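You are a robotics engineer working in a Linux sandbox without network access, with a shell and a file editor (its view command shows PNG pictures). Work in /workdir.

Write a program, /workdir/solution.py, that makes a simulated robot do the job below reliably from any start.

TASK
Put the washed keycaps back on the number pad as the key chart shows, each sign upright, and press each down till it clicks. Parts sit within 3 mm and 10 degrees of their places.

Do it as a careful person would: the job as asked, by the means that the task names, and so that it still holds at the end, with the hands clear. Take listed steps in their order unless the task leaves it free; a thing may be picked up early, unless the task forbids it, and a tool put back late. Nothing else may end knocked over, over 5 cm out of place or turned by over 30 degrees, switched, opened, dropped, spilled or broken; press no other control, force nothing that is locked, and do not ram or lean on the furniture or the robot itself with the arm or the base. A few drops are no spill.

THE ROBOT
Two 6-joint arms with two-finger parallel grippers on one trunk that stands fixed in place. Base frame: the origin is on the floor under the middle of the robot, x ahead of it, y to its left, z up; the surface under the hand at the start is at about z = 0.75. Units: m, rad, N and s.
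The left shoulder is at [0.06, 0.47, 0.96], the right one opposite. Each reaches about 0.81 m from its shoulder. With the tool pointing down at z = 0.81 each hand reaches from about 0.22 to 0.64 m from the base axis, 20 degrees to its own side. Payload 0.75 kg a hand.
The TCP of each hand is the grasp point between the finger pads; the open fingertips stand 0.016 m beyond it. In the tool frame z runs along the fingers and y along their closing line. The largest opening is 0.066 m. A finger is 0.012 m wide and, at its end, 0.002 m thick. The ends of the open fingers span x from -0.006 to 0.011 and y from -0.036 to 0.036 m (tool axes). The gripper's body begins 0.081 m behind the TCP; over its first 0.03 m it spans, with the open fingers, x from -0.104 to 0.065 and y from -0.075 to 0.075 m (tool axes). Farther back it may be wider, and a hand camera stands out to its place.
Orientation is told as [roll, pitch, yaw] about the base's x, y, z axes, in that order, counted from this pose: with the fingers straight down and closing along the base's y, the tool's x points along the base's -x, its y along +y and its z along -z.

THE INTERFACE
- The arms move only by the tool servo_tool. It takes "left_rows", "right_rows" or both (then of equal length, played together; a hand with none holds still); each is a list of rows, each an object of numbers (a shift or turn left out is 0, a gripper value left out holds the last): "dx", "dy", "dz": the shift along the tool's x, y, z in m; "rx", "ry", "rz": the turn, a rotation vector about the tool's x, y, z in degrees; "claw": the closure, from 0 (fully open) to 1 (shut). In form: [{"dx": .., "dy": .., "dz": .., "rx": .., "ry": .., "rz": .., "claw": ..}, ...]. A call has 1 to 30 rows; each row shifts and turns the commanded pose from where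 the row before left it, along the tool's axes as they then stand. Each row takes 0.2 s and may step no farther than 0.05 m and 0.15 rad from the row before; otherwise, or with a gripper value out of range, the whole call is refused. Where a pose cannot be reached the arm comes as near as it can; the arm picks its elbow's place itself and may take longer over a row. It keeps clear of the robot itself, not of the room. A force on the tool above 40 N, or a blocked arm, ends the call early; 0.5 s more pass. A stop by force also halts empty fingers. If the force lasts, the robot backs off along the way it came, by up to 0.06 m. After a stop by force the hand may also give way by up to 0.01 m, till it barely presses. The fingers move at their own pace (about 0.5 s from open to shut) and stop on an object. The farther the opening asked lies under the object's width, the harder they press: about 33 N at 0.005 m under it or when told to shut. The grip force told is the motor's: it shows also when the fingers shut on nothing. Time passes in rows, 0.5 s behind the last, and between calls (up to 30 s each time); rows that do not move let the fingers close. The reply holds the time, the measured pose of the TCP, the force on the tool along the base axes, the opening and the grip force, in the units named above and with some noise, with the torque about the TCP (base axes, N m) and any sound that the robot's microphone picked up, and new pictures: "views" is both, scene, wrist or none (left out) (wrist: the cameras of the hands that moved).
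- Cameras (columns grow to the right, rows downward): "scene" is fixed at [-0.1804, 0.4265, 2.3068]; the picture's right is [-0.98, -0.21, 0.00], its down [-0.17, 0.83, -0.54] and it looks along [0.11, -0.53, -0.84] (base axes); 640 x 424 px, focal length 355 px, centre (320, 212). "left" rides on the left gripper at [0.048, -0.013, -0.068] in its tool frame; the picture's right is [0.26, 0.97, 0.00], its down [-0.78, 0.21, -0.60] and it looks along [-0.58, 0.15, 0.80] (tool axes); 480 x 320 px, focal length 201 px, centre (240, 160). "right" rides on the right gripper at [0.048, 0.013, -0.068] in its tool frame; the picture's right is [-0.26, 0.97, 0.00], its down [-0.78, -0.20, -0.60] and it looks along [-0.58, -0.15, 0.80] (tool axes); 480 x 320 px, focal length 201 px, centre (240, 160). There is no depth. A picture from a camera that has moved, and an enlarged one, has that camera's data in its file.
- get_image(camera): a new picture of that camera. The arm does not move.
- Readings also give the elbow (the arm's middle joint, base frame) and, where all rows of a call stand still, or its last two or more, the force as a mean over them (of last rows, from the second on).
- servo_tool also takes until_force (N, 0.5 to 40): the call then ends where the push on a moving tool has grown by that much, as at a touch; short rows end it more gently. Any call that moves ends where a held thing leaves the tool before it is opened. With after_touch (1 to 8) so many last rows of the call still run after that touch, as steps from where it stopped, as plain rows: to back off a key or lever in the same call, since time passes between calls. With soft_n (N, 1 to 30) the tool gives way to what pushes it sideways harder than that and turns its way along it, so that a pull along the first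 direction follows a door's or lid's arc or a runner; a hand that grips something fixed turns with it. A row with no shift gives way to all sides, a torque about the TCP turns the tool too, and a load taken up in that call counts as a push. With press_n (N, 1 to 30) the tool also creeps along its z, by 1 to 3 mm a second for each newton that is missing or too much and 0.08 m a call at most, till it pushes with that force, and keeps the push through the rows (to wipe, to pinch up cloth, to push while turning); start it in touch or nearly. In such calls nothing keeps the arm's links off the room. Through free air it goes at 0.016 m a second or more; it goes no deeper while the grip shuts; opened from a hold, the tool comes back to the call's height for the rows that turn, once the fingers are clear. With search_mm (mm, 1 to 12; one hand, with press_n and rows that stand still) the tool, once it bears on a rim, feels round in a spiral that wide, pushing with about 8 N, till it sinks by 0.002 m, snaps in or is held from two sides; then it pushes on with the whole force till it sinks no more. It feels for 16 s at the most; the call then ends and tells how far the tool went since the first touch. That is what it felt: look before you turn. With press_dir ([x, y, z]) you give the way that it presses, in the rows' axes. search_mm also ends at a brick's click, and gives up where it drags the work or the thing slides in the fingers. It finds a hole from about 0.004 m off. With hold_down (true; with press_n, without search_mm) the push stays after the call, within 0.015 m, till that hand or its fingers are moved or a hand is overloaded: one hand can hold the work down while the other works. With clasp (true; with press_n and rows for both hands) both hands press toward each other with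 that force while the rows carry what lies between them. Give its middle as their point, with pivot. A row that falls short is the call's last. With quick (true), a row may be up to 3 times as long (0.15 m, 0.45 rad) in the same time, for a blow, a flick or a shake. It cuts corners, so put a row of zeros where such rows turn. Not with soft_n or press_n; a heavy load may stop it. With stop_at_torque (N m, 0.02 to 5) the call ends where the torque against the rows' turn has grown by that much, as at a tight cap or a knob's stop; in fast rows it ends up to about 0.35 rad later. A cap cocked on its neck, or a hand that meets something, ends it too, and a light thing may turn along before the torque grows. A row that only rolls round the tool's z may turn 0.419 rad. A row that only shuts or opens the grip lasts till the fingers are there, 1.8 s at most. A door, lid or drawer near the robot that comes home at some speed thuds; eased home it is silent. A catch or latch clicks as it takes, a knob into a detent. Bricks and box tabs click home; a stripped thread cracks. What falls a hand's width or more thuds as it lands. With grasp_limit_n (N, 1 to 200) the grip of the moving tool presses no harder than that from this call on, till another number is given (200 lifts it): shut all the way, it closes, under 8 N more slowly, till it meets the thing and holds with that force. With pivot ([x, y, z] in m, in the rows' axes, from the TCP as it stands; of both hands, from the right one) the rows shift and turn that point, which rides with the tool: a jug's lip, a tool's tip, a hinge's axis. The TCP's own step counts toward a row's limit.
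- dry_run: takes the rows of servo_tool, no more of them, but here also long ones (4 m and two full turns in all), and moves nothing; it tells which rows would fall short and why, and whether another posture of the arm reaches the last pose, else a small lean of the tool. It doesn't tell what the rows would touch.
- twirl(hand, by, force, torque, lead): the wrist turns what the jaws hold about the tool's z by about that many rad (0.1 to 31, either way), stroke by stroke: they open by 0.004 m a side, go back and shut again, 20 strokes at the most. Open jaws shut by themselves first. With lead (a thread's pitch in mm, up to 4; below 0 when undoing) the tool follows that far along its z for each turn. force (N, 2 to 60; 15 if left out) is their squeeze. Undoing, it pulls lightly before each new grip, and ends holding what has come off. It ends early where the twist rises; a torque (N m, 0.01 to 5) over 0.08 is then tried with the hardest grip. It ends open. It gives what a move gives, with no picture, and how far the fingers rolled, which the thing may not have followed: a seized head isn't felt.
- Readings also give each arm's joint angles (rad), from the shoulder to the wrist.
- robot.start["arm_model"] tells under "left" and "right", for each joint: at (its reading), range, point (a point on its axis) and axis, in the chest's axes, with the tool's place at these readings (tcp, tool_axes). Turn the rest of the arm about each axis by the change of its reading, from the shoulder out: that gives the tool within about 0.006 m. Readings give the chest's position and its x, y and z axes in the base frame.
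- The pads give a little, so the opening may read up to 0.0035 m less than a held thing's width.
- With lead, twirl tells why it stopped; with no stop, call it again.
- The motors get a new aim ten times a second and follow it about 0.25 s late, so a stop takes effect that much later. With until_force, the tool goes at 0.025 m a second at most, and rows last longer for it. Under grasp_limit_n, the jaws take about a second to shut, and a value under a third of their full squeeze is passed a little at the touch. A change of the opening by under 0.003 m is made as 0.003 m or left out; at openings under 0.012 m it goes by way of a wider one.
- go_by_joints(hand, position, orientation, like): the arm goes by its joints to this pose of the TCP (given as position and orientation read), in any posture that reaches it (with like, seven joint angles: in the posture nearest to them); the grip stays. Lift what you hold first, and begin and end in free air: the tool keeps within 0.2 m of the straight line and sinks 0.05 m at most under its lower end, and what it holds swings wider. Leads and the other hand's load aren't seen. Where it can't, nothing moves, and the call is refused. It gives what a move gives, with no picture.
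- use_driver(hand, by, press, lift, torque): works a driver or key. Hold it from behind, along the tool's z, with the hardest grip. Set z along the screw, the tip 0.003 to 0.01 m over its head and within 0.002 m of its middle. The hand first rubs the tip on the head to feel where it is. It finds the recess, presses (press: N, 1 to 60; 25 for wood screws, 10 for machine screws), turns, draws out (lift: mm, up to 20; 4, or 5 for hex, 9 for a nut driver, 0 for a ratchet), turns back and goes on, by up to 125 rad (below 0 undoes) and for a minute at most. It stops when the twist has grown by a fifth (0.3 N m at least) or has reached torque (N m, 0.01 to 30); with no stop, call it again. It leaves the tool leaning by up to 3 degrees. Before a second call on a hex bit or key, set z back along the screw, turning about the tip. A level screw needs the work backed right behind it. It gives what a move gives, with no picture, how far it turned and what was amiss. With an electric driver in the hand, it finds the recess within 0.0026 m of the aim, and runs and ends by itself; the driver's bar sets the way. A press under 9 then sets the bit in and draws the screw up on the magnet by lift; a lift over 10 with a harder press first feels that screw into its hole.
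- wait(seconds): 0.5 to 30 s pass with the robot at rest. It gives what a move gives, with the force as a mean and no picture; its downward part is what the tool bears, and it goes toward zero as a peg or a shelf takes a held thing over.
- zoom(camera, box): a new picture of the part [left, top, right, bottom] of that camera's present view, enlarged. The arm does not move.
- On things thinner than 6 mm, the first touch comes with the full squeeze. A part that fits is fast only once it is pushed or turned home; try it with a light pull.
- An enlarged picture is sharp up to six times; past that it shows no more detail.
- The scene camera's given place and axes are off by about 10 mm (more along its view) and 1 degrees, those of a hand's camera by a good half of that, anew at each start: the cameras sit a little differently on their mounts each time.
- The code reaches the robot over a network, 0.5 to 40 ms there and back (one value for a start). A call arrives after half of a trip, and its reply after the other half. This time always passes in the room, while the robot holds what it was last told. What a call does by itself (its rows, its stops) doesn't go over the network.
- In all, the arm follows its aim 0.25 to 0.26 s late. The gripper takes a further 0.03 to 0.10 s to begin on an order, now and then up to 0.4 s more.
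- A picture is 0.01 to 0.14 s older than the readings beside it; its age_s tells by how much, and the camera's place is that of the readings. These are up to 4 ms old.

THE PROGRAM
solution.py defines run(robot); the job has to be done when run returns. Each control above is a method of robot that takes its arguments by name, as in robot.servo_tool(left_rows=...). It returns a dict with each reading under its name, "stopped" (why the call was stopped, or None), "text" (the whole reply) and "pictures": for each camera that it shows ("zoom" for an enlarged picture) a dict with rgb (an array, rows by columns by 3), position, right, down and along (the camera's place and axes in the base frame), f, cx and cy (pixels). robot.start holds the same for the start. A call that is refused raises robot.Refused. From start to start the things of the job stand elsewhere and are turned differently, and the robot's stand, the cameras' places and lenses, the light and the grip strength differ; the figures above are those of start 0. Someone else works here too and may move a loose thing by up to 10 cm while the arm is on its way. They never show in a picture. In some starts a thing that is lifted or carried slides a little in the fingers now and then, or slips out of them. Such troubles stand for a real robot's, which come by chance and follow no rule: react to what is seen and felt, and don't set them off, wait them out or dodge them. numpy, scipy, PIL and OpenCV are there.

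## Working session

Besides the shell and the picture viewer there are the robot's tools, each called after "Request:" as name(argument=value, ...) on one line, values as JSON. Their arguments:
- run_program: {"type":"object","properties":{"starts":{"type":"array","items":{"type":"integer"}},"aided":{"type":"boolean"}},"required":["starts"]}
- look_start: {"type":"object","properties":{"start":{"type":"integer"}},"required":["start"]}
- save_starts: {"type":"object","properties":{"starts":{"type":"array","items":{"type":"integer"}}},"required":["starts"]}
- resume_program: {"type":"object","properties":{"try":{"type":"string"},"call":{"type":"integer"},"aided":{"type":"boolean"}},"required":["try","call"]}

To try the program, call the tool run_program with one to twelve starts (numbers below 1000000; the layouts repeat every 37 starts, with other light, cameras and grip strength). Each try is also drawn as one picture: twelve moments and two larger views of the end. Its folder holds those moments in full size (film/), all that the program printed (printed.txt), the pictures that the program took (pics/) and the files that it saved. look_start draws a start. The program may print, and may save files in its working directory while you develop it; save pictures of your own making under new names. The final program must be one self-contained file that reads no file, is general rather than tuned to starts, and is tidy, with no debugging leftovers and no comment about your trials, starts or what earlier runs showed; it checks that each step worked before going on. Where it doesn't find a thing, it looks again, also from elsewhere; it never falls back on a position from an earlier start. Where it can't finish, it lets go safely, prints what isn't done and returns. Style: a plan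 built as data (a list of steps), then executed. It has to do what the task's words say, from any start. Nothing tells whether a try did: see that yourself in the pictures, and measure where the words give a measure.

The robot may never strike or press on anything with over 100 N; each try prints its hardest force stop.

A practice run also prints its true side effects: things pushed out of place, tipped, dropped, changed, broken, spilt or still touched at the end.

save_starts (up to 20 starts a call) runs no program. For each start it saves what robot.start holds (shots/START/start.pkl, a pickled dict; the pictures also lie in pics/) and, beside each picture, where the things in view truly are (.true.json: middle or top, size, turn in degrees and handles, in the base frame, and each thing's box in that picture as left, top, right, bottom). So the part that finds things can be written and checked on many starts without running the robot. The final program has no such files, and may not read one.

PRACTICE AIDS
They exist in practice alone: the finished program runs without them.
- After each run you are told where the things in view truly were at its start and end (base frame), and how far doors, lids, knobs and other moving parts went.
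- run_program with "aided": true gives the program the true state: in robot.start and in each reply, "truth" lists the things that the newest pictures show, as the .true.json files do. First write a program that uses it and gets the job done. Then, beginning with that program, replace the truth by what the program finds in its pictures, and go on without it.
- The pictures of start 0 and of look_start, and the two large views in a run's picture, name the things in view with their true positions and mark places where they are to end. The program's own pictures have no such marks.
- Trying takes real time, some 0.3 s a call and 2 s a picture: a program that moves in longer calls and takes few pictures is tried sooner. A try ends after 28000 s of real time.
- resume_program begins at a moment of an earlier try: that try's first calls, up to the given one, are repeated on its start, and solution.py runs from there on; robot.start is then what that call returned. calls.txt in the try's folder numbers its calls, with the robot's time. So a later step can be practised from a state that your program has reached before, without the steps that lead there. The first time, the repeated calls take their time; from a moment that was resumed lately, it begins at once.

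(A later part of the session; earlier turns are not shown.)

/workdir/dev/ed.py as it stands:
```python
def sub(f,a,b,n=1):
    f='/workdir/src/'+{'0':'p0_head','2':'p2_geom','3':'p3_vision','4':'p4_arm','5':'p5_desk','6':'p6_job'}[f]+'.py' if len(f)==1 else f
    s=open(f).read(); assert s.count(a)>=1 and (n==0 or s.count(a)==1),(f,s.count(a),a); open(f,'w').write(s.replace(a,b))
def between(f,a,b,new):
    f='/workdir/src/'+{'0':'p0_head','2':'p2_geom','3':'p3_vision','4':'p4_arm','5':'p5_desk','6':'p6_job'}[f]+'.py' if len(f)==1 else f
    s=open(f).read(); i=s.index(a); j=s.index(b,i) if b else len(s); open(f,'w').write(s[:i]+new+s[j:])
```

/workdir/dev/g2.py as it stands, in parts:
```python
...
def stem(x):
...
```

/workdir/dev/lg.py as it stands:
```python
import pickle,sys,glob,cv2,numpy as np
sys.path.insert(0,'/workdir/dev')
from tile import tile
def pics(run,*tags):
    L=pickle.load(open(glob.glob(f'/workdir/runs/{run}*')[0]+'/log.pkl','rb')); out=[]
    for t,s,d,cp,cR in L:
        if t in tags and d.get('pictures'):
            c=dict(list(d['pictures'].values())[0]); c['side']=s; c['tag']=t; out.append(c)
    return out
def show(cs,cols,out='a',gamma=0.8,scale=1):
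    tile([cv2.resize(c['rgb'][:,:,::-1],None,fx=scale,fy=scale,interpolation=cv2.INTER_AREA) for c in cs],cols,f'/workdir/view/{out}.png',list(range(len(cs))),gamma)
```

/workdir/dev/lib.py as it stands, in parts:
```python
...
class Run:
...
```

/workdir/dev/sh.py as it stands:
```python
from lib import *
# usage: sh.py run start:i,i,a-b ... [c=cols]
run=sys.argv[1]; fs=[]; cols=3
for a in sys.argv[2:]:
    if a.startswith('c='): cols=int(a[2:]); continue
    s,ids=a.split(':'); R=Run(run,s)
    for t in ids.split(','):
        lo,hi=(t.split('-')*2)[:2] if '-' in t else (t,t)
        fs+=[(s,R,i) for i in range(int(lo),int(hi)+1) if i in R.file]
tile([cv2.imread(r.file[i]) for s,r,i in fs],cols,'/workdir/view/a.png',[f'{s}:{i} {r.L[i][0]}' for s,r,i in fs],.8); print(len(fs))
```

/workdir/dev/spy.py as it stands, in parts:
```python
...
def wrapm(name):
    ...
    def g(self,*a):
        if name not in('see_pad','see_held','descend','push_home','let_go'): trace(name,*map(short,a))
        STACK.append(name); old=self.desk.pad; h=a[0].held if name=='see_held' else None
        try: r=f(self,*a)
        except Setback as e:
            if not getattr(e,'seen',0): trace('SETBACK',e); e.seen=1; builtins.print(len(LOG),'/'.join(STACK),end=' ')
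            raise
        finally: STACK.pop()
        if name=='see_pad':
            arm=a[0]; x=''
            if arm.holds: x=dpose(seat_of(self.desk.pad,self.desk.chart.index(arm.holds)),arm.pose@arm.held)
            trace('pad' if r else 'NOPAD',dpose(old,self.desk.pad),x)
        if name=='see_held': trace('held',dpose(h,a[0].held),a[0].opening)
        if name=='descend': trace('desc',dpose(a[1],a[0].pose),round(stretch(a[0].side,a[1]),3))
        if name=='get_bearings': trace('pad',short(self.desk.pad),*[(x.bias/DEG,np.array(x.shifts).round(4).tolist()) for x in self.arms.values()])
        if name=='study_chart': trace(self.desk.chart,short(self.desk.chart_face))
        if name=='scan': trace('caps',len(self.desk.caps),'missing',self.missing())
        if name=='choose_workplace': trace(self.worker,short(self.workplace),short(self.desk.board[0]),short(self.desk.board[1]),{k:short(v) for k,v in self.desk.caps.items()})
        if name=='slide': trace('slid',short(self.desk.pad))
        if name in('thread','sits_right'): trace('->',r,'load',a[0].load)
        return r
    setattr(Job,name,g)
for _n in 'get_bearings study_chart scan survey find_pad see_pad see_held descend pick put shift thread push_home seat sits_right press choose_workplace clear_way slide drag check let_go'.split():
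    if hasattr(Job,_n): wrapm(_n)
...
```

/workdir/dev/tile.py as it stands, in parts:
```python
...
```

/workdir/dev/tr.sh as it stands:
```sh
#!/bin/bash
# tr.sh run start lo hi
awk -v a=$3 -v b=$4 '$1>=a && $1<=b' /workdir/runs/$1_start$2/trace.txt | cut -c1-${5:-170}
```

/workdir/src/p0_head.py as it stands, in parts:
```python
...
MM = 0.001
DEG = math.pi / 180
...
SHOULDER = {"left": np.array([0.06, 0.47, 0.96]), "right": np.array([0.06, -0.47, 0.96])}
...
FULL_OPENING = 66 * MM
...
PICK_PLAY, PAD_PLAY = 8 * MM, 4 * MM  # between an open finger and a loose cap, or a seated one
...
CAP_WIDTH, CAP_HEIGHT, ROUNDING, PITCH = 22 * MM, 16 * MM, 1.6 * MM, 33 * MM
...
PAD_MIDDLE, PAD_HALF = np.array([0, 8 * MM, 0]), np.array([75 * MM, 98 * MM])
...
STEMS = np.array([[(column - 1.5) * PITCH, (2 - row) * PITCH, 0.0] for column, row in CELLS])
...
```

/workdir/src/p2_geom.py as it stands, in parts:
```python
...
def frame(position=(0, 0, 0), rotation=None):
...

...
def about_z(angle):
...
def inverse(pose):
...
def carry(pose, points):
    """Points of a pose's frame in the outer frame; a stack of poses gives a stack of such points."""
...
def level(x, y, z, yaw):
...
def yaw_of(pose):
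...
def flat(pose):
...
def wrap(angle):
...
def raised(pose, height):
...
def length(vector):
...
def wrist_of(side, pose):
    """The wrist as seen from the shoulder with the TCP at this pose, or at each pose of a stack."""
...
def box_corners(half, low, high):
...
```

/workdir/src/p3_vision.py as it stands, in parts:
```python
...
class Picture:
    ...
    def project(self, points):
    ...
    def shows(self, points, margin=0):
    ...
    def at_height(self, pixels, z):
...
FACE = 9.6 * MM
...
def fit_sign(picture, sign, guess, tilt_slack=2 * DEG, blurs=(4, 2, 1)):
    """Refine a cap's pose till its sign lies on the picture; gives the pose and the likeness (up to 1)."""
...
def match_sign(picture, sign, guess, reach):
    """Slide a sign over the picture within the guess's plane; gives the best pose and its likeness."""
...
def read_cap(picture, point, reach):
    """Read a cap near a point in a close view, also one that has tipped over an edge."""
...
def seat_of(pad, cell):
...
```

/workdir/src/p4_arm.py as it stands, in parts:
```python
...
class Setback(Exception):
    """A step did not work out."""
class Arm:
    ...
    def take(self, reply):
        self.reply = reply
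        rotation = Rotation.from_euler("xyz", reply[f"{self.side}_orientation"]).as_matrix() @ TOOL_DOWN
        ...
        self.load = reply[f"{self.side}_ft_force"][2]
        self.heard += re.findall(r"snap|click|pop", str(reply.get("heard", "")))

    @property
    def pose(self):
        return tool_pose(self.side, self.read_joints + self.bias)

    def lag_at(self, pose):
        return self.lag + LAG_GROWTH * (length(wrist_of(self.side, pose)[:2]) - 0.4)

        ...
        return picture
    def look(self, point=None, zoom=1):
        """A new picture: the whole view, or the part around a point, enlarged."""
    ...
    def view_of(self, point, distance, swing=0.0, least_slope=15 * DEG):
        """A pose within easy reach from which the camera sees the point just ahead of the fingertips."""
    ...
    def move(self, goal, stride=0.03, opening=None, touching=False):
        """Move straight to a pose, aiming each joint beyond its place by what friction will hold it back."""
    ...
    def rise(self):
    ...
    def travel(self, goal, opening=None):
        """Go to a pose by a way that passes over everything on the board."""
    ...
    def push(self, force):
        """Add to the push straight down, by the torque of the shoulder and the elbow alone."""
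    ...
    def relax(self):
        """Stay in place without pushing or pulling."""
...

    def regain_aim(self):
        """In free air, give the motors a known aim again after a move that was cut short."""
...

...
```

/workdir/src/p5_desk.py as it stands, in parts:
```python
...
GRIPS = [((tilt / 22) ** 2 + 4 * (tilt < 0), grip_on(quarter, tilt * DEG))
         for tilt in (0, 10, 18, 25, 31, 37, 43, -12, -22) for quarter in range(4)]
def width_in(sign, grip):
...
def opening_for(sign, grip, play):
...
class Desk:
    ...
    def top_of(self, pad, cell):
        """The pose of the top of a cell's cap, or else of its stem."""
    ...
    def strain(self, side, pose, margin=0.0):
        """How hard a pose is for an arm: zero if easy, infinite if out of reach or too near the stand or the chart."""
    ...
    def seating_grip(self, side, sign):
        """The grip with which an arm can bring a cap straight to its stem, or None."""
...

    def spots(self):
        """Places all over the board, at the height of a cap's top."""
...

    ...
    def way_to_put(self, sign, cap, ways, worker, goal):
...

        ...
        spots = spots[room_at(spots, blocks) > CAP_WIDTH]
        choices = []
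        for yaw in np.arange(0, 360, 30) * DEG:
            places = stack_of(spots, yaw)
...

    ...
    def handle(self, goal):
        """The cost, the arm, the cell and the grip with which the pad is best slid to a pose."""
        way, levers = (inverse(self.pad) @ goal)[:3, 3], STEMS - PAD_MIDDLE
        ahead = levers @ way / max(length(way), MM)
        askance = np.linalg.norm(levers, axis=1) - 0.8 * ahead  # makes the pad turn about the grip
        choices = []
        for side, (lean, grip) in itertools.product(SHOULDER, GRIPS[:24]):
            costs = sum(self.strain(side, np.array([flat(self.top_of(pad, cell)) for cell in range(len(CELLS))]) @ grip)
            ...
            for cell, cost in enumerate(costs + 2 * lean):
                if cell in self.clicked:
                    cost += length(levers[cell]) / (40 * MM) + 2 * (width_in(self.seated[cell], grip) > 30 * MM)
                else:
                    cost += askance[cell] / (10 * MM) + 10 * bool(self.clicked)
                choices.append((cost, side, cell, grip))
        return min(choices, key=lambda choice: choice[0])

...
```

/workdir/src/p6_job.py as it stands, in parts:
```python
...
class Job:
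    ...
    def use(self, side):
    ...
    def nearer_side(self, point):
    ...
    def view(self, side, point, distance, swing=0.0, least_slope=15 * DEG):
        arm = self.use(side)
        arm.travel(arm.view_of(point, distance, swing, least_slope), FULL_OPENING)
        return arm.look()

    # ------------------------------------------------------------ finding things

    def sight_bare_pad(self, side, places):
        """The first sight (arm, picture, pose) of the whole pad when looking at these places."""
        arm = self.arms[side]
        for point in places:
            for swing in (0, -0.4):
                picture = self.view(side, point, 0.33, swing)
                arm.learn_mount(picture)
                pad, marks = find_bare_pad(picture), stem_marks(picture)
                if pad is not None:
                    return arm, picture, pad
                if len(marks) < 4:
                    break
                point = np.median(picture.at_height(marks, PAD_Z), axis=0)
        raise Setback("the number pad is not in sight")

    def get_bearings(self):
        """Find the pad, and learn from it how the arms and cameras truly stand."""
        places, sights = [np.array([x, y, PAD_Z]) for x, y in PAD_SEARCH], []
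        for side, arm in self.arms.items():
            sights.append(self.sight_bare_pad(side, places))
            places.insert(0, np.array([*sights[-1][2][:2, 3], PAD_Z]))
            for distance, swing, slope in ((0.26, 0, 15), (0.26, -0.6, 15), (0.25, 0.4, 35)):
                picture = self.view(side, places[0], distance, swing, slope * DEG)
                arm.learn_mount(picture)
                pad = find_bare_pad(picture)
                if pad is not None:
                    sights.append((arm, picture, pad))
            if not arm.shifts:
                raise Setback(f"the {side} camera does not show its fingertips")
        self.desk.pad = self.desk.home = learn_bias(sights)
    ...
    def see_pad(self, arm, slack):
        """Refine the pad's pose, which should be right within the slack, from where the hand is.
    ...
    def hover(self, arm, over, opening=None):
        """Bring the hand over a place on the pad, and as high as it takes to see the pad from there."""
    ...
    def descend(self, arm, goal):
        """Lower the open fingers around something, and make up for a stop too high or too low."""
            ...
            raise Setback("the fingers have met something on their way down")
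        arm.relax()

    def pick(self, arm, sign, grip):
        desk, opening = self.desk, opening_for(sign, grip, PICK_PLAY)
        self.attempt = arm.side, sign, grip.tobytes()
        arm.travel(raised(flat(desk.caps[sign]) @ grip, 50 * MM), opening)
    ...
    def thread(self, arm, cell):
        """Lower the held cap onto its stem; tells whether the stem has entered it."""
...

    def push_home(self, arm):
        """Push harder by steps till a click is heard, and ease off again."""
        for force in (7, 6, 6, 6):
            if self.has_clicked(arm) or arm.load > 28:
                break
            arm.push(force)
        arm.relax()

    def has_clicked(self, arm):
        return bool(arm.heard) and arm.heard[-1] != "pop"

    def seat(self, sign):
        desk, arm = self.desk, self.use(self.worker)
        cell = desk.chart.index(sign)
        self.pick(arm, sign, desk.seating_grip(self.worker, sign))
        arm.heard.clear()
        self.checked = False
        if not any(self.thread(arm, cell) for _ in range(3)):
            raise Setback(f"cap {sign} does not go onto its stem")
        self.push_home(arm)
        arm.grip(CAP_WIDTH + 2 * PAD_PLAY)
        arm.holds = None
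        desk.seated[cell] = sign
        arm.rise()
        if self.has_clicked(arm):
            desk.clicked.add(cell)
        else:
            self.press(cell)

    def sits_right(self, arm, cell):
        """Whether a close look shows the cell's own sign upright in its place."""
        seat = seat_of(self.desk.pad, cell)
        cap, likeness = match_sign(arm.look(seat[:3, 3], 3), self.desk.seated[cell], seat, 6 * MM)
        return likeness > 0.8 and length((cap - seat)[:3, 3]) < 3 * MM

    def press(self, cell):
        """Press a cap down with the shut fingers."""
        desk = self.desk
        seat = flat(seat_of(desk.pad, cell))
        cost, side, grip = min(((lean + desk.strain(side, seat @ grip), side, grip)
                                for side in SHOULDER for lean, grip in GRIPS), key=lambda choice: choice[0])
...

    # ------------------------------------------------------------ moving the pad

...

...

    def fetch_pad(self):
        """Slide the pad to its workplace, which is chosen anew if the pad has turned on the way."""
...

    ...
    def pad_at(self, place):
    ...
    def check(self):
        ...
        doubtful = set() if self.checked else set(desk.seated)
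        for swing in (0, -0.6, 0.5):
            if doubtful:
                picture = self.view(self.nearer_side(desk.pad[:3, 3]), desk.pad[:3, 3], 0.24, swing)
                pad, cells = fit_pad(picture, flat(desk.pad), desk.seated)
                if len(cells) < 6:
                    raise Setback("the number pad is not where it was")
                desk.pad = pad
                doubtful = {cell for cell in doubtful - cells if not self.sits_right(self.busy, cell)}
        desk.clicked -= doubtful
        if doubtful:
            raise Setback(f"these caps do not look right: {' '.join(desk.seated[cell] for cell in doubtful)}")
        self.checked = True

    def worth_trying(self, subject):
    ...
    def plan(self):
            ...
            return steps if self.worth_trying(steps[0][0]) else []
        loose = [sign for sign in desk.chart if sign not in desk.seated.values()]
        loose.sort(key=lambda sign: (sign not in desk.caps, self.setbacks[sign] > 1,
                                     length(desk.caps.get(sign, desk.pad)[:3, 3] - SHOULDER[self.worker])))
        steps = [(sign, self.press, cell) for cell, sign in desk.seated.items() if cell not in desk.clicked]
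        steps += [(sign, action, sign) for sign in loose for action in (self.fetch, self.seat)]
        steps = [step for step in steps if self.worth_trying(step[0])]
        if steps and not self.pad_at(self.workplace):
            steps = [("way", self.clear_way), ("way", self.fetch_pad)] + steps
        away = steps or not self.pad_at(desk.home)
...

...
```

```bash
cd /workdir/dev; sed -i 's/^S=.*/S=(3,6,7,13,25)/; s/^    print(s,.*//' dr.py; python3 dr.py 2>/dev/null; cd ..; grep -h "HEARD.*pop\|slid \|SETBACK\|press\|check" runs/016_start{13,25}/trace.txt | cut -c1-100; grep -c "HEARD.*pop" runs/01[456]_*/trace.txt | grep -v ":0"; python3 dev/sh.py 016 6:712-719 25:142-147 c=4
```

```text
20 F [-18.4707 -14.6652 -11.8032] Fz [-7.63 -4.25 -0.39]
 lever [0.043 0.17  0.383 0.01  0.208 0.   ] [0.159 0.17  0.383 0.012 0.208 0.   ]
 err [-1.6  3.8 -7.8  3.  -0.1 -4.3]
 slope [-0.041  0.022 -0.02  -0.003 -0.       nan] res [2.  2.8 3.3 4.1 4.  nan]
42 F [-25.577  -20.694  -15.1573] Fz [-2.18  5.5   8.47]
 lever [-0.036 -0.096 -0.197 -0.015 -0.121  0.   ] [0.168 0.164 0.353 0.039 0.2   0.   ]
 err [ 1.9 -3.   5.9  3.7  7.3 -5.6]
 slope [-0.058  0.02  -0.015 -0.11  -0.054    nan] res [ 3.   7.9 11.4  5.3  5.9  nan]
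 161 slid <447,230,776,y-96,t0>
 188 ..SETBACK cap NUM is not where it was
 736 check
 767 ..HEARD pop None
 778 slid <554,44,776,y-89,t0>
 778 check
 826 slid <445,229,776,y-93,t0>
 826 press 9
 841 check
 883 slid <554,44,776,y-89,t0>
 883 check
 147 .SETBACK the number pad is not where it was
 224 slid <436,215,775,y-92,t0>
 780 check
 803 ..HEARD pop None
 823 .HEARD pop None
 826 slid <543,39,775,y-87,t1>
 826 check
 863 slid <436,215,777,y-92,t0>
 863 press 15
 874 check
 920 slid <539,37,775,y-87,t1>
 920 check
runs/015_start28/trace.txt:1
runs/016_start13/trace.txt:1
runs/016_start25/trace.txt:2
runs/016_start36/trace.txt:6
8
```

View /workdir/view/a.png

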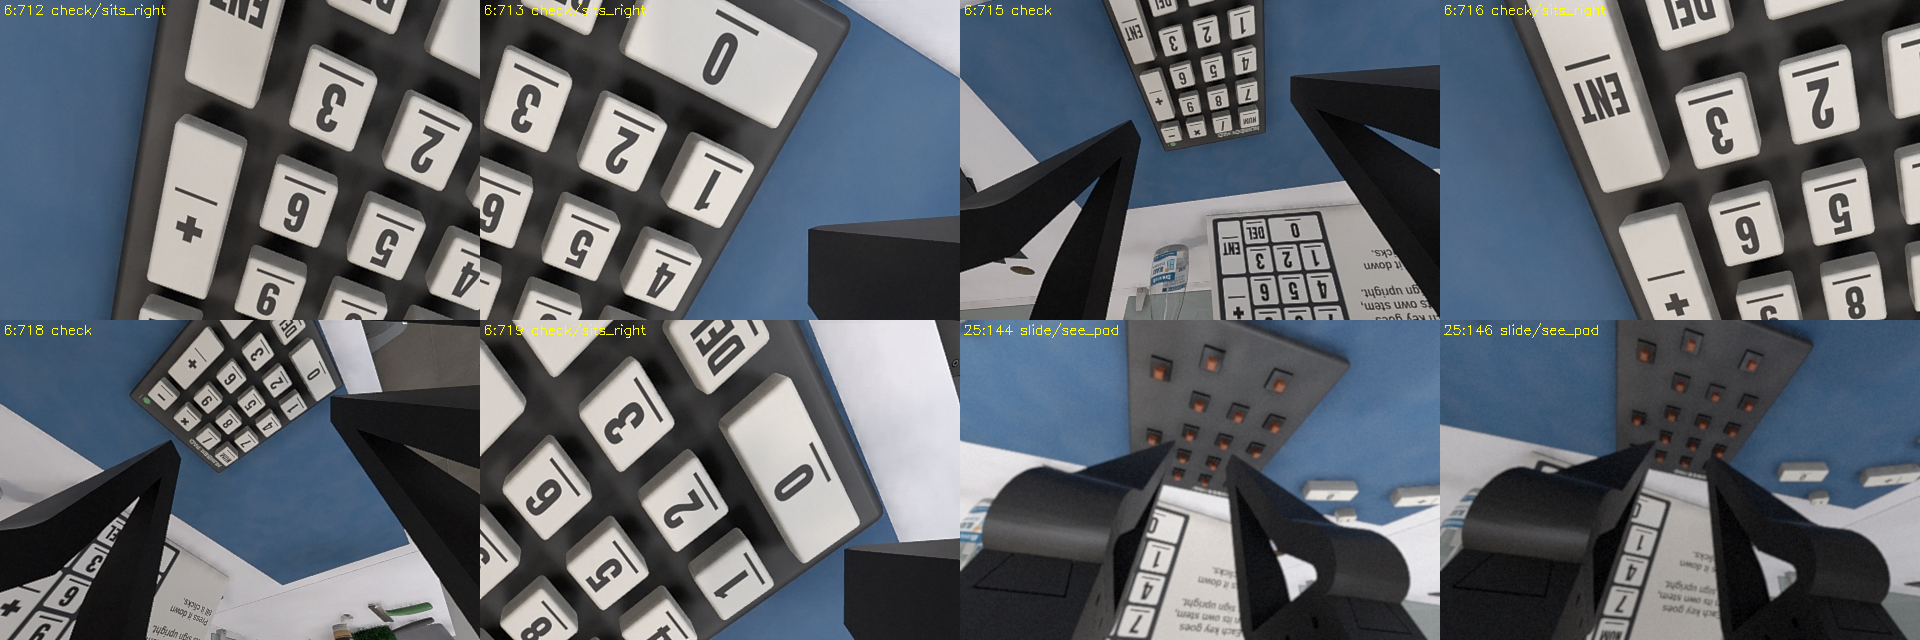

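```bash
cd /workdir; cat > /tmp/a.py <<'E'
import sys; sys.path.insert(0,'/workdir/dev')
from lib import *
for run,s,lo,hi in(('016',13,750,776),('016',25,792,826),('016',36,854,872)):
    R=Run(run,s); print(s)
    for i in range(lo,hi):
        e=R.L[i]
        if e[1]!='servo_tool': continue
        r=e[2]; k=[k for k in e[3] if k.endswith('rows')][0][:-5]
        print(i,e[0][-10:],np.round(np.array(r[k+'_position'])*1e3,1),np.round(np.array(r[k+'_orientation'])/DEG,1),r[k+'_ft_force'],r[k+'_gripper_width'],r.get('heard') or '')
E
python3 /tmp/a.py; dev/tr.sh 016 25 863 874; dev/tr.sh 016 13 826 841; dev/tr.sh 016 25 128 152 110
```

```text
13
750 slide/drag [479.2 175.7 797.4] [  2.7 -15.    3. ] [-13.3, 16.2, 5.6] 0.0211 
752 slide/drag [498.5 136.1 797.8] [  3.2 -14.9   4.2] [-12.6, 16.9, 3.6] 0.0211 
754 slide/drag [513.7  97.1 798. ] [  3.7 -14.8   4. ] [-12.8, 15.7, 2.4] 0.0211 
756 slide/drag [513.7  97.  797.9] [  3.8 -14.9   3.7] [-2.8, 6.7, 5.6] 0.0211 
758 slide/drag [513.6  97.  797.9] [  3.9 -14.9   3.5] [-8.3, 13.0, 2.1] 0.0211 
760 slide/drag [513.5  97.  797.9] [  4.  -14.9   3.4] [-7.7, 11.9, 1.6] 0.0211 
762 slide/drag [513.5  97.  797.9] [  4.1 -14.9   3.1] [-4.1, 8.1, 2.7] 0.0211 
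764 slide/drag [513.4  96.9 797.9] [  4.3 -14.9   2.8] [-7.7, 12.7, 1.1] 0.0213 
766 slide/drag [512.7  96.3 797.8] [  4.6 -14.9   1.6] [15.3, -8.2, -1.5] 0.0213 pop
768 slide/drag [512.6  96.3 798. ] [  4.7 -14.9   1.1] [3.2, 2.2, -5.9] 0.0213 snap
770 slide/drag [512.7  96.1 798.3] [  4.7 -14.9   0.9] [8.2, -2.8, -5.1] 0.0213 
772 slide/drag [512.6  96.  798.5] [  4.8 -14.9   0.8] [13.6, -8.8, -5.1] 0.0213 
773 slide [512.6  96.  798. ] [  4.6 -14.9   1.3] [6.9, -6.6, -2.8] 0.0213 
774 slide [512.2  96.8 798.4] [  4.7 -14.8   1.5] [-8.2, 7.0, -0.7] 0.0301 
775 slide [512.5  97.7 841.7] [  4.8 -14.8   1.8] [-0.7, 0.6, -4.6] 0.0301 
25
792 slide [355.  256.1 795.1] [ -1.8  -7.1 -95.2] [-0.6, 0.0, 0.6] 0.0211 
794 slide/drag [379.6 219.1 794.6] [ -2.   -6.2 -93.9] [-13.4, 14.2, 5.3] 0.0211 
796 slide/drag [403.3 182.9 793.9] [ -2.4  -5.6 -92.6] [-15.2, 14.9, 6.1] 0.0213 
798 slide/drag [425.8 146.9 793.7] [ -2.7  -4.6 -92.2] [-16.5, 17.5, 5.3] 0.0215 
800 slide/drag [451.2 114.1 793.3] [ -2.8  -3.4 -92.4] [-16.2, 19.9, 5.5] 0.0217 
802 slide/drag [469.   82.7 793.3] [ -2.8  -2.4 -96.3] [-14.8, 18.4, 1.9] 0.0215 pop
804 slide/drag [468.   79.9 793.5] [  -3.2   -2.  -100.1] [-14.5, 18.8, 1.7] 0.0213 
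806 slide/drag [467.7  79.5 793.6] [  -4.1   -1.8 -104.5] [-1.7, 8.6, 5.4] 0.0213 
808 slide/drag [467.9  79.3 793.7] [  -4.8   -1.9 -109.1] [-16.8, 20.6, 1.8] 0.0211 
810 slide/drag [467.9  79.  793.9] [  -5.7   -1.2 -113.1] [-11.2, 13.2, 4.8] 0.0211 
812 slide/drag [467.6  78.5 793.9] [  -6.    -0.9 -115.6] [-16.0, 17.8, 3.3] 0.0215 
814 slide/drag [467.9  78.8 794.2] [  -6.4   -0.2 -117.8] [-16.7, 18.5, -0.5] 0.0217 
816 slide/drag [468.6  78.  794.2] [  -7.1    0.5 -119.9] [-20.4, 22.8, 4.0] 0.0223 snap
818 slide/drag [469.7  77.5 794.2] [  -7.7    1.3 -121.6] [-1.1, 5.6, 7.1] 0.0226 
820 slide/drag [470.3  76.9 794.3] [  -7.8    1.9 -122.2] [-13.5, 15.9, 3.0] 0.0226 
821 slide [470.   77.1 794. ] [  -7.7    1.9 -121.8] [12.0, -13.5, 3.4] 0.0226 
822 slide [470.1  77.2 794.3] [  -7.8    1.8 -122. ] [-0.6, 0.1, -1.3] 0.0297 pop
823 slide [470.7  78.7 838.4] [  -7.7    2.3 -121.5] [-0.9, 0.6, -5.2] 0.0295 
824 slide [466.7  82.2 833.1] [  0.2  -5.4 -90.1] [14.0, -14.1, -1.7] 0.0295 
36
855 slide/drag [ 424.5 -240.8  798.5] [ -0.4 -17.7   9.8] [-12.6, -16.3, 7.8] 0.0213 
857 slide/drag [ 443.  -200.1  797.9] [ -1.  -17.4   6.3] [-10.0, -14.8, 5.1] 0.0213 
859 slide/drag [ 461.1 -158.6  797.6] [ -1.7 -17.2   3.5] [-11.7, -15.5, 4.0] 0.0213 
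861 slide/drag [ 476.3 -116.5  797.3] [ -2.3 -17.1   1.2] [-11.5, -17.3, 3.8] 0.0213 
863 slide/drag [487.2 -75.7 797.1] [ -2.8 -16.9   0.1] [-12.8, -19.0, 2.4] 0.0213 
865 slide/drag [489.1 -64.9 797.4] [ -3.1 -16.9   0.8] [-12.5, -17.8, 1.5] 0.0213 pop
867 slide/drag [489.  -65.  797.3] [ -3.2 -17.    1.1] [5.8, 3.1, -3.9] 0.0213 snap
869 slide/drag [489.  -61.7 799. ] [ -2.8 -17.1   1.5] [-2.9, -5.7, -3.8] 0.0213 
871 slide/drag [488.8 -62.1 797.6] [ -2.4 -17.3   1.5] [15.0, 12.0, -3.1] 0.0213 
 863 .pad [-0.8  0.5  0.8  0.4 -0.4 -0.4] 
 863 slid <436,215,777,y-92,t0>
 863 press 15
 865 .pad [ 1.   0.7 -1.8 -0.   0.   0.1] 
 869 ..HEARD snap None
 874 .pad [ 0.2 -0.5 -0.2  0.  -0.1 -0. ] 
 874 check
 826 .pad [ 0.   0.4  0.3 -0.1  0.  -0. ] 
 826 slid <445,229,776,y-93,t0>
 826 press 9
 828 .pad [-4.1  4.1 -1.5 -0.3  0.1 -0.1] 
 840 .pad [-0.2 -0.2 -0.3 -0.  -0.1 -0. ] 
 840 .sits_right l 9
 841 .-> True load -5.8
 841 check
 129 .scan [434. 218. 772.]
 140 .caps 17 missing []
 140 slide <434,218,777,y-91,t0>
 142 .NOPAD [0. 0. 0. 0. 0. 0.] 
 145 .NOPAD [0. 0. 0. 0. 0. 0.] 
 147 .NOPAD [0. 0. 0. 0. 0. 0.] 
 147 .SETBACK the number pad is not where it was
 147 find_pad
```

```bash
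cd /workdir; dev/tr.sh 016 25 783 812 110; dev/tr.sh 016 13 738 770 110; for s in 72 7 42; do grep -A22 " slide <" runs/016_start$s/trace.txt | tail -23 | grep -v "^--" | head -12 | cut -c1-90; done; python3 dev/sh.py 016 25:793,801,803,809 13:747,767 c=3
```

```text
 783 .-> False load -1.0
 785 .sits_right l 0
 786 .-> True load -1.6
 786 slide <534,28,777,y-91,t0>
 788 .pad [ 3.1 -4.7  2.9  0.5  0.4  0.1] 
 790 .pad [-0.1 -0.1 -0.   0.  -0.1  0. ] 
 792 .desc [ 0.2 -1.4  0.3  0.4  0.1  0. ] 0.361
 793 .drag l <534,28,777,y-91,t0> True
 794 ..pad [-0.  -1.  -0.1  0.1  0.   0.2] 
 796 ..pad [-1.4  0.8  1.5  0.6 -0.6  1.2] 
 798 ..pad [-1.2  0.5  1.9  0.9 -0.5  0.9] 
 800 ..pad [-1.   0.2  1.5  0.7 -0.8  0.7] 
 802 ..pad [-1.2  0.6  1.5  0.4 -1.1  0.7] 
 803 ..HEARD pop None
 804 ..pad [-5.3  2.3  0.9 -0.1 -0.9  4.3] 
 806 ..pad [-5.8  2.7  0.5  0.3 -0.5  4.9] 
 808 ..pad [-5.4  2.6  1.1  0.6 -0.4  4.6] 
 810 ..pad [-5.3  2.1  1.   0.3 -0.4  4.7] 
 812 ..pad [-4.6  1.9  1.1  0.4 -1.1  4.1] 
 738 slide <547,36,777,y-91,t0>
 740 .pad [-1.2 -1.8  1.9 -0.1  0.3 -0. ] 
 742 .pad [ 0.4 -0.2 -0.2 -0.  -0.  -0.1] 
 744 .desc [-0.2  0.   0.9 -0.1  0.1 -0.3] 0.346
 745 .drag l <547,36,777,y-91,t0> True
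 746 ..pad [0.3 0.1 0.1 0.  0.  0.1] 
 748 ..pad [ 0.7 -0.6  1.   0.6 -0.8 -1. ] 
 750 ..pad [ 0.5 -0.4  1.4  0.4 -1.  -0.3] 
 752 ..pad [ 0.2  0.1  1.   0.5 -0.7 -0.1] 
 754 ..pad [ 0.   0.4  0.6  0.1 -0.5  0.1] 
 756 ..pad [-0.   0.3  0.6  0.1 -0.5  0.5] 
 758 ..pad [-0.1  0.1 -0.  -0.1 -0.1  0.2] 
 760 ..pad [-0.   0.2  0.1 -0.1 -0.1  0.1] 
 762 ..pad [-0.2  0.1  0.3 -0.1 -0.1  0.1] 
 764 ..pad [-0.1  0.2  0.1 -0.  -0.1  0.2] 
 766 ..pad [-0.   0.3  0.2 -0.  -0.2  0.2] 
 767 ..HEARD pop None
 768 ..pad [-0.9  1.7  0.   0.1 -0.6  1.1] 
 769 ..HEARD snap None
 770 ..pad [ 0.2  0.2  0.  -0.2  0.2  0.7] 
 731 slide <543,39,777,y-91,t0>
 733 .pad [ 0.5 -4.1  2.5  0.5  0.4  0.3] 
 735 .pad [-0.  -0.2  0.3  0.   0.1  0. ] 
 737 .desc [ 0.2  0.7  0.1 -0.1 -0.2  0. ] 0.367
 738 .drag l <543,39,777,y-91,t0> True
 739 ..pad [ 0.3  0.6  0.1  0.  -0.  -0.1] 
 741 ..pad [-1.3  1.3  2.   1.  -0.5  1.3] 
 743 ..pad [-0.9  0.8  1.2  0.6 -0.5  0.6] 
 745 ..pad [-0.6  1.   1.6  0.7 -0.8  0.7] 
 747 ..pad [ 0.2  0.6  0.7  0.4 -0.5  0.1] 
 749 ..pad [-1.2  1.2  1.5  0.5 -0.7  1.2] 
 751 ..pad [-0.2  0.8  0.9  0.5 -0.6  0.6] 
 754 slide <546,-14,777,y-89,t0>
 756 .pad [-0.5 -5.   2.2 -0.2 -0.3  0.2] 
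 758 .pad [-0.2 -0.5  0.3 -0.   0.1  0. ] 
 760 .desc [ 0.7 -1.3 -0.3  0.4  0.4  0.3] 0.334
 761 .drag r <546,-14,777,y-89,t0> True
 762 ..pad [ 0.4 -0.4  0.3 -0.1  0.1  0.3] 
 764 ..pad [-0.2 -0.8  1.6  0.6  0.9  0.2] 
 766 ..pad [-0.3 -0.5  2.1  0.7  1.1 -0.1] 
 768 ..pad [-0.2 -0.2  1.5  0.8  0.8 -0.2] 
 770 ..pad [-0.3 -0.6  1.3  0.6  0.9  0.1] 
 772 ..pad [ 0.  -0.2  1.   0.3  0.9 -0.3] 
 774 ..pad [-0.1 -0.4  0.8  0.2  0.8 -0.2] 
 183 ..pad [ 4.7  6.2 -1.   0.5 -0.3 -0.2] [-4.5 -4.3 42.1 -0.3  0.1  0.3]
 184 ..held [-0.2  1.9  2.6  0.4 -0.3 -0.8] 0.0212
 186 ..held [ 0.   0.1 -0.1 -0.1 -0.1 -0.1] 0.0212
 187 ..pad [-0.1 -0.5  0.1  0.1  0.1  0.2] [-0.8  1.1 20.4  0.2 -0.1 -0.3]
 189 ..pad [-0.2  0.  -0.   0.  -0.1  0. ] [-0.1  1.9 10.7  0.2  0.1 -0.3]
 191 ..pad [-0.1 -0.3  0.4 -0.2  0.4 -0.1] [-1.   1.4  2.3  0.5  0.  -0.2]
 797 slide <493,-14,777,y-90,t0>
 799 .pad [-0.7 -2.7  2.  -0.1 -0.   0.2] 
 801 .pad [-0.1 -0.3 -0.2  0.   0.   0. ] 
 803 .desc [ 1.  -0.5 -0.7  0.2  0.3  0. ] 0.359
 804 .drag r <493,-14,777,y-90,t0> True
 805 ..pad [-0.2 -0.3  0.  -0.1  0.  -0.1] 
6
```

View /workdir/view/a.png

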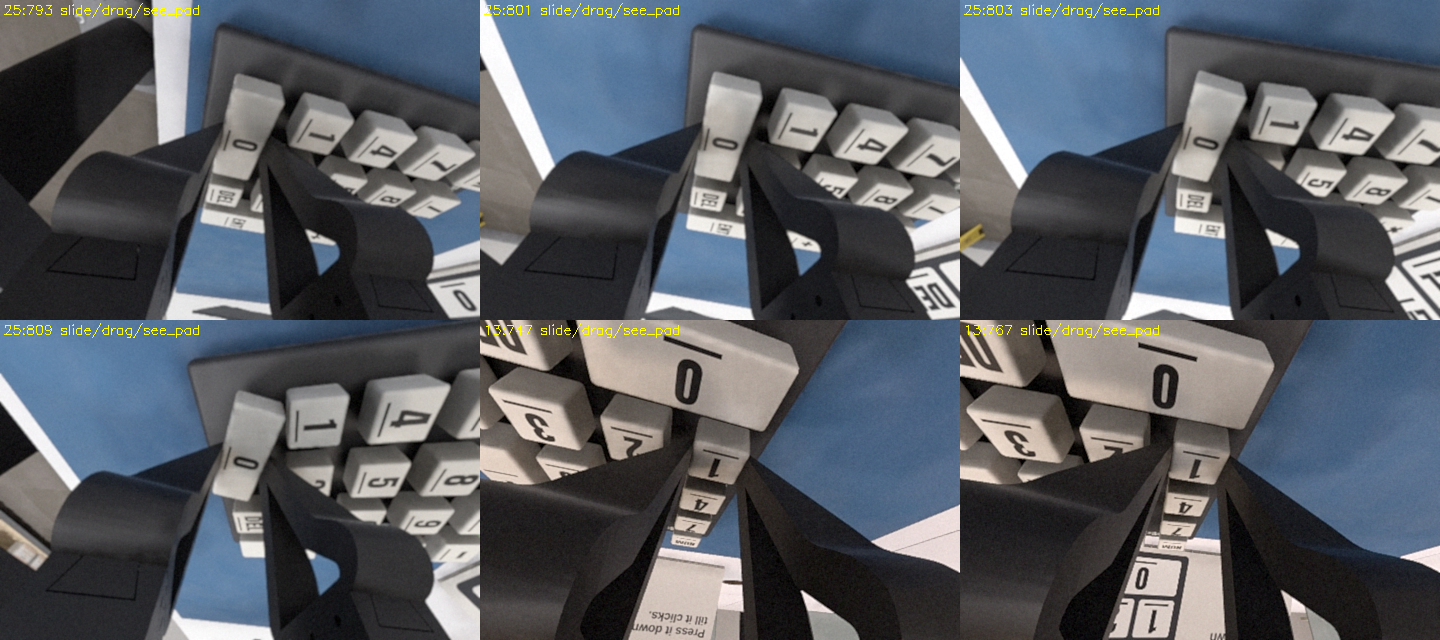

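```bash
cd /workdir/dev
cat > /tmp/e3.py <<'E'
import sys; sys.path.insert(0,'/workdir/dev')
from ed import *
sub('4','''    def lag_at(self, pose):''','''    @property
    def last_sound(self):
        return self.heard[-1] if self.heard else None

    def lag_at(self, pose):''')
sub('4','''re.findall(r"snap|click|pop", str(reply.get("heard", "")))''','''re.findall(r"click|pop", str(reply.get("heard", "")).replace("snap", "click"))''')
sub('4','''    def regain_aim(self):''','''    def release(self, opening):
        self.relax()
        self.grip(opening)
        self.holds = None
        self.rise()

    def regain_aim(self):''')
sub('6','''        arm.relax()
        arm.grip(opening_for(sign, arm.hold, 6 * MM))
        arm.holds = None
        arm.rise()
''','''        arm.release(opening_for(sign, arm.hold, 6 * MM))
''')
between('6','    def push_home(self, arm):','    # ------------------------------------------------------------ moving the pad','''    def push_home(self, arm):
        """Push harder by steps till a click is heard."""
        for force in (7, 6, 6, 6):
            if arm.last_sound == "click" or arm.load > 28:
                break
            arm.push(force)

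    def seat(self, sign):
        desk, arm = self.desk, self.use(self.worker)
        cell = desk.chart.index(sign)
        self.pick(arm, sign, desk.seating_grip(self.worker, sign))
        arm.heard.clear()
        self.checked = False
        if not any(self.thread(arm, cell) for _ in range(3)):
            raise Setback(f"cap {sign} does not go onto its stem")
        self.push_home(arm)
        desk.seated[cell] = sign
        arm.release(CAP_WIDTH + 2 * PAD_PLAY)
        if arm.last_sound == "click":
            desk.clicked.add(cell)
        else:
            self.press(cell)

    def take_hold(self, arm, cell, grip):
        """Grip a bare stem, or the cap on it as that stands."""
        desk, twist = self.desk, 0.0
        sign = desk.seated.get(cell)

        def over(height):
            return flat(desk.top_of(desk.pad, cell)) @ level(0, 0, height, twist) @ grip

        self.hover(arm, over, opening_for(sign, grip, PAD_PLAY))
        if sign and cell not in desk.clicked:
            seat = seat_of(desk.pad, cell)
            reading = read_cap(arm.look(seat[:3, 3], 3), seat[:3, 3], 8 * MM)
            if not reading or reading[0] != sign:
                raise Setback(f"cap {desk.seated.pop(cell)} is not on its stem")
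            twist = wrap(yaw_of(reading[1]) - yaw_of(seat))
        arm.move(over(14 * MM), stride=0.01)
        self.see_pad(arm, 3 * MM)
        self.descend(arm, over(0))
        arm.heard.clear()
        arm.grip(0)
        self.checked = False

    def set_straight(self, arm, cell, grip):
        """Turn the gripped cap upright on its stem and push it home."""
        self.see_pad(arm, 3 * MM)
        arm.move(flat(seat_of(self.desk.pad, cell)) @ grip, stride=3 * MM, touching=True)
        self.push_home(arm)

    def press(self, cell):
        """Press a cap that is on its stem but has not been heard to click, or does not look right."""
        desk = self.desk
        cost, side, grip = desk.way_to_press(cell)
        if cost == math.inf:
            raise Setback(f"cap {desk.seated[cell]} cannot be reached")
        arm = self.use(side)
        self.take_hold(arm, cell, grip)
        self.set_straight(arm, cell, grip)
        arm.release(CAP_WIDTH + 2 * PAD_PLAY)
        self.see_pad(arm, 12 * MM)
        if arm.last_sound == "pop" or not desk.sits_right(arm.look(seat_of(desk.pad, cell)[:3, 3], 3), cell):
            raise Setback(f"cap {desk.seated[cell]} does not stay down")
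        desk.clicked.add(cell)

''')
between('6','        arm = self.use(side)\n        width = width_in','    def fetch_pad','''        arm = self.use(side)
        self.take_hold(arm, cell, grip)
        self.drag(arm, cell, grip, goal)
        arm.release(opening_for(desk.seated.get(cell), grip, PAD_PLAY))
        if arm.last_sound == "pop":
            desk.clicked.discard(cell)
        self.hover(arm, functools.partial(raised, raised(arm.pose, -40 * MM)))

    def drag(self, arm, cell, grip, goal):
        """Lead the gripped pad to a pose in short legs. A bare stem gives too little hold to turn the pad."""
        desk, start = self.desk, arm.pose
        way, outward = (goal - desk.pad)[:2, 3], wrist_of(arm.side, start)[:2]
        spin = wrap(yaw_of(goal) - yaw_of(desk.pad)) * (cell in desk.seated)
        legs = math.ceil(max(length(way) / (45 * MM), abs(spin) / (6 * DEG), 1))
        # The soft arm trails its load, and rises when it pulls toward its shoulder.
        heading = way / max(length(way), MM)
        lead = np.array([*(5 * MM * heading), 5 * MM * min(heading @ outward / length(outward), 0)])
        for leg in range(legs):
            pad, hand = flat(desk.pad), arm.pose
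            onward = level(*between(pad, goal, 1 / (legs - leg))[:3, 3], yaw_of(pad) + spin / legs)
            x, y, _ = carry(onward @ inverse(pad), hand[:3, 3])
            arm.move(frame((x, y, start[2, 3]) + lead, about_z(spin * (leg + 1) / legs) @ start[:3, :3]),
                     stride=8 * MM, touching=True)
            desk.pad = arm.pose @ inverse(hand) @ desk.pad
            in_sight = self.see_pad(arm, 12 * MM)
            if arm.opening < 3 * MM:
                raise Setback("the fingers have lost the pad")
            if arm.last_sound == "pop" and cell in desk.seated:
                if not in_sight:
                    arm.holds, arm.hold, arm.held = desk.seated.pop(cell), grip, inverse(grip)
                    desk.clicked.discard(cell)
                    raise Setback(f"cap {arm.holds} has come off its stem")
                self.set_straight(arm, cell, grip)

''')
between('6','        for swing in (0, -0.6, 0.5):\n            if doubtful','        desk.clicked -= doubtful','''        for swing in (0, -0.6, 0.5):
            if not doubtful:
                break
            point = carry(desk.pad, STEMS[list(doubtful)].mean(axis=0))
            arm = self.use(self.nearer_side(point))
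            arm.travel(arm.view_of(point, 0.25, swing), FULL_OPENING)
            if not self.see_pad(arm, 20 * MM):
                raise Setback("the number pad is not where it was")
            for cell in (cell for cell in sorted(doubtful) if cell in doubtful):
                picture = arm.look(seat_of(desk.pad, cell)[:3, 3], 3)
                doubtful -= {other for other in doubtful if desk.sits_right(picture, other)}
''')
sub('6','''        steps = [(sign, self.press, cell) for cell, sign in desk.seated.items() if cell not in desk.clicked]
        steps += [(sign, action, sign) for sign in loose for action in (self.fetch, self.seat)]
        steps = [step for step in steps if self.worth_trying(step[0])]
        if steps and not self.pad_at(self.workplace):
''','''        unpressed = [cell for cell, sign in desk.seated.items() if cell not in desk.clicked and self.worth_trying(sign)]
        steps = [(desk.seated[cell], self.press, cell) for cell in unpressed]
        steps += [(sign, action, sign) for sign in loose for action in (self.fetch, self.seat)]
        if (loose or any(desk.way_to_press(cell)[0] > 12 for cell in unpressed)) and not self.pad_at(self.workplace):
''')
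sub('6','loose = [sign for sign in desk.chart if sign not in desk.seated.values()]','loose = [sign for sign in desk.chart if sign not in desk.seated.values() and self.worth_trying(sign)]')
sub('6','''                arm.relax()
                arm.grip(min(max(arm.opening, CAP_WIDTH) + 2 * PAD_PLAY * (arm.opening < CAP_WIDTH + MM), FULL_OPENING))
                arm.rise()
''','''                arm.release(min(max(arm.opening, CAP_WIDTH) + 2 * PAD_PLAY * (arm.opening < CAP_WIDTH + MM), FULL_OPENING))
''')
sub('5','''    def spots(self):''','''    def way_to_press(self, cell):
        """The cost, the arm and the grip with which a cap is best pressed down on its stem."""
        seat = flat(seat_of(self.pad, cell))
        return min(((lean + self.strain(side, seat @ grip), side, grip) for side in SHOULDER for lean, grip in GRIPS
                    if width_in(self.seated[cell], grip) < 30 * MM), key=lambda way: way[0])

    def sits_right(self, picture, cell):
        """Whether a close picture shows the cell's own sign upright in its place."""
        sign, seat = self.seated[cell], seat_of(self.pad, cell)
        if not picture.shows(carry(seat, box_corners((FACE, FACE), 0, 0))).all():
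            return False
        cap, likeness = fit_sign(picture, sign, match_sign(picture, sign, seat, 6 * MM)[0])
        place = picture.at_height(picture.project(cap[:3, 3]), seat[2, 3])
        return likeness > 0.8 and length(place - seat[:3, 3]) < 3 * MM and abs(wrap(yaw_of(cap) - yaw_of(seat))) < 6 * DEG

    def spots(self):''')
between('5','        way, levers = (inverse(self.pad)','        choices = []\n        for side, (lean','''        way, levers = (inverse(self.pad) @ goal)[:3, 3], STEMS - PAD_MIDDLE
        heading = way / max(length(way), MM)
        # A grip beside the pad's line of travel twists it; one behind its middle lets it swing round a bare stem.
        beside, behind = np.abs(np.cross(levers, heading)[:, 2]), np.maximum(-levers @ heading, 0)
''')
between('5','''                if cell in self.clicked:
''','                choices.append((cost, side, cell, grip))','''                if cell in self.clicked:
                    cost += (beside[cell] + behind[cell] / 4) / (12 * MM) + 3 * (width_in(self.seated[cell], grip) > 30 * MM)
                else:
                    cost += (beside[cell] + 2 * behind[cell]) / (12 * MM) + 10 * bool(self.clicked)
''')
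sub('/workdir/dev/spy.py',"seat sits_right press","seat set_straight take_hold press")
sub('/workdir/dev/spy.py',"if name in('thread','sits_right')","if name in('thread',)")
E
python3 /tmp/e3.py; cd ..; dev/tr.sh 016 54 116 126 130; dev/tr.sh 016 54 352 362 130;  dev/tr.sh 016 54 684 696 130; dev/tr.sh 016 67 80 94 130; dev/tr.sh 016 67 224 236 130; python3 dev/sh.py 016 54:116-124,353-360,686-694 67:85-92,226-234 c=5
```

```text
 121 ..desc [-3.7 -5.7  1.2  0.  -0.4 -0.7] 0.258
 125 ..SETBACK cap 1 cannot be made out in the hand
 126 .put r <326,-391,772,y-90,t0>
 356 ..desc [ 2.2 -5.5  0.1  1.   0.4 -0.3] 0.524
 358 .thread r 5
 360 ..pad [-2.1 -5.1 -0.5 -0.4 -0.4 -0.1] [ 3.1  6.9 39.5  0.6 -0.2  0.1]
 361 ...SETBACK cap 9 cannot be made out in the hand
 362 .put r <416,-272,772,y-90,t0>
 690 ..desc [-1.6 -4.4 -2.2  0.8 -0.4  0. ] 0.524
 692 .thread r 6
 694 ..pad [ 2.3  1.1  0.2  0.3 -0.1 -0.1] [-2.4  1.3 39.8 -0.   0.  -0.2]
 695 ..held [ 8.1  0.7 -2.3 -1.8 -1.5  4.8] 0.021
 695 ..SETBACK cap 4 sits askew in the hand
 696 .put r <298,-11,772,y-120,t0>
  82 .pad [ 0.6 -0.5 -1.2 -0.4 -0.3  0.2] 
  82 slid <386,-155,776,y-92,t0>
  82 seat 1
  82 .pick r 1 <0,0,8,y0,t0>
  88 ..desc [-0.9  4.3  0.4 -1.2  0.4  1.1] 0.221
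  90 .thread r 9
  92 ..pad [-0.4  1.5  0.9 -0.2 -0.1  0. ] [ 1.2 -2.  39.6  0.2 -0.2 -0.4]
  93 ..held [-0.8 -0.4  0.9 15.4 -5.2 -0.1] 0.0214
  93 ..SETBACK cap 1 sits askew in the hand
  94 .put r <324,-25,772,y-90,t0>
 230 ..desc [ 3.2  3.3  3.  -1.1  1.   0.8] 0.492
 232 .thread r 10
 234 ..pad [ 5.6  4.   0.  -0.6 -2.4 -0. ] [-3.7 -4.  43.4  0.8  2.4 -0.1]
 235 ..held [-0.2  7.3  4.5 -2.1 -3.6 -2. ] 0.0213
 235 ..SETBACK cap 2 sits askew in the hand
 236 .put r <372,-285,772,y-60,t0>
14
```

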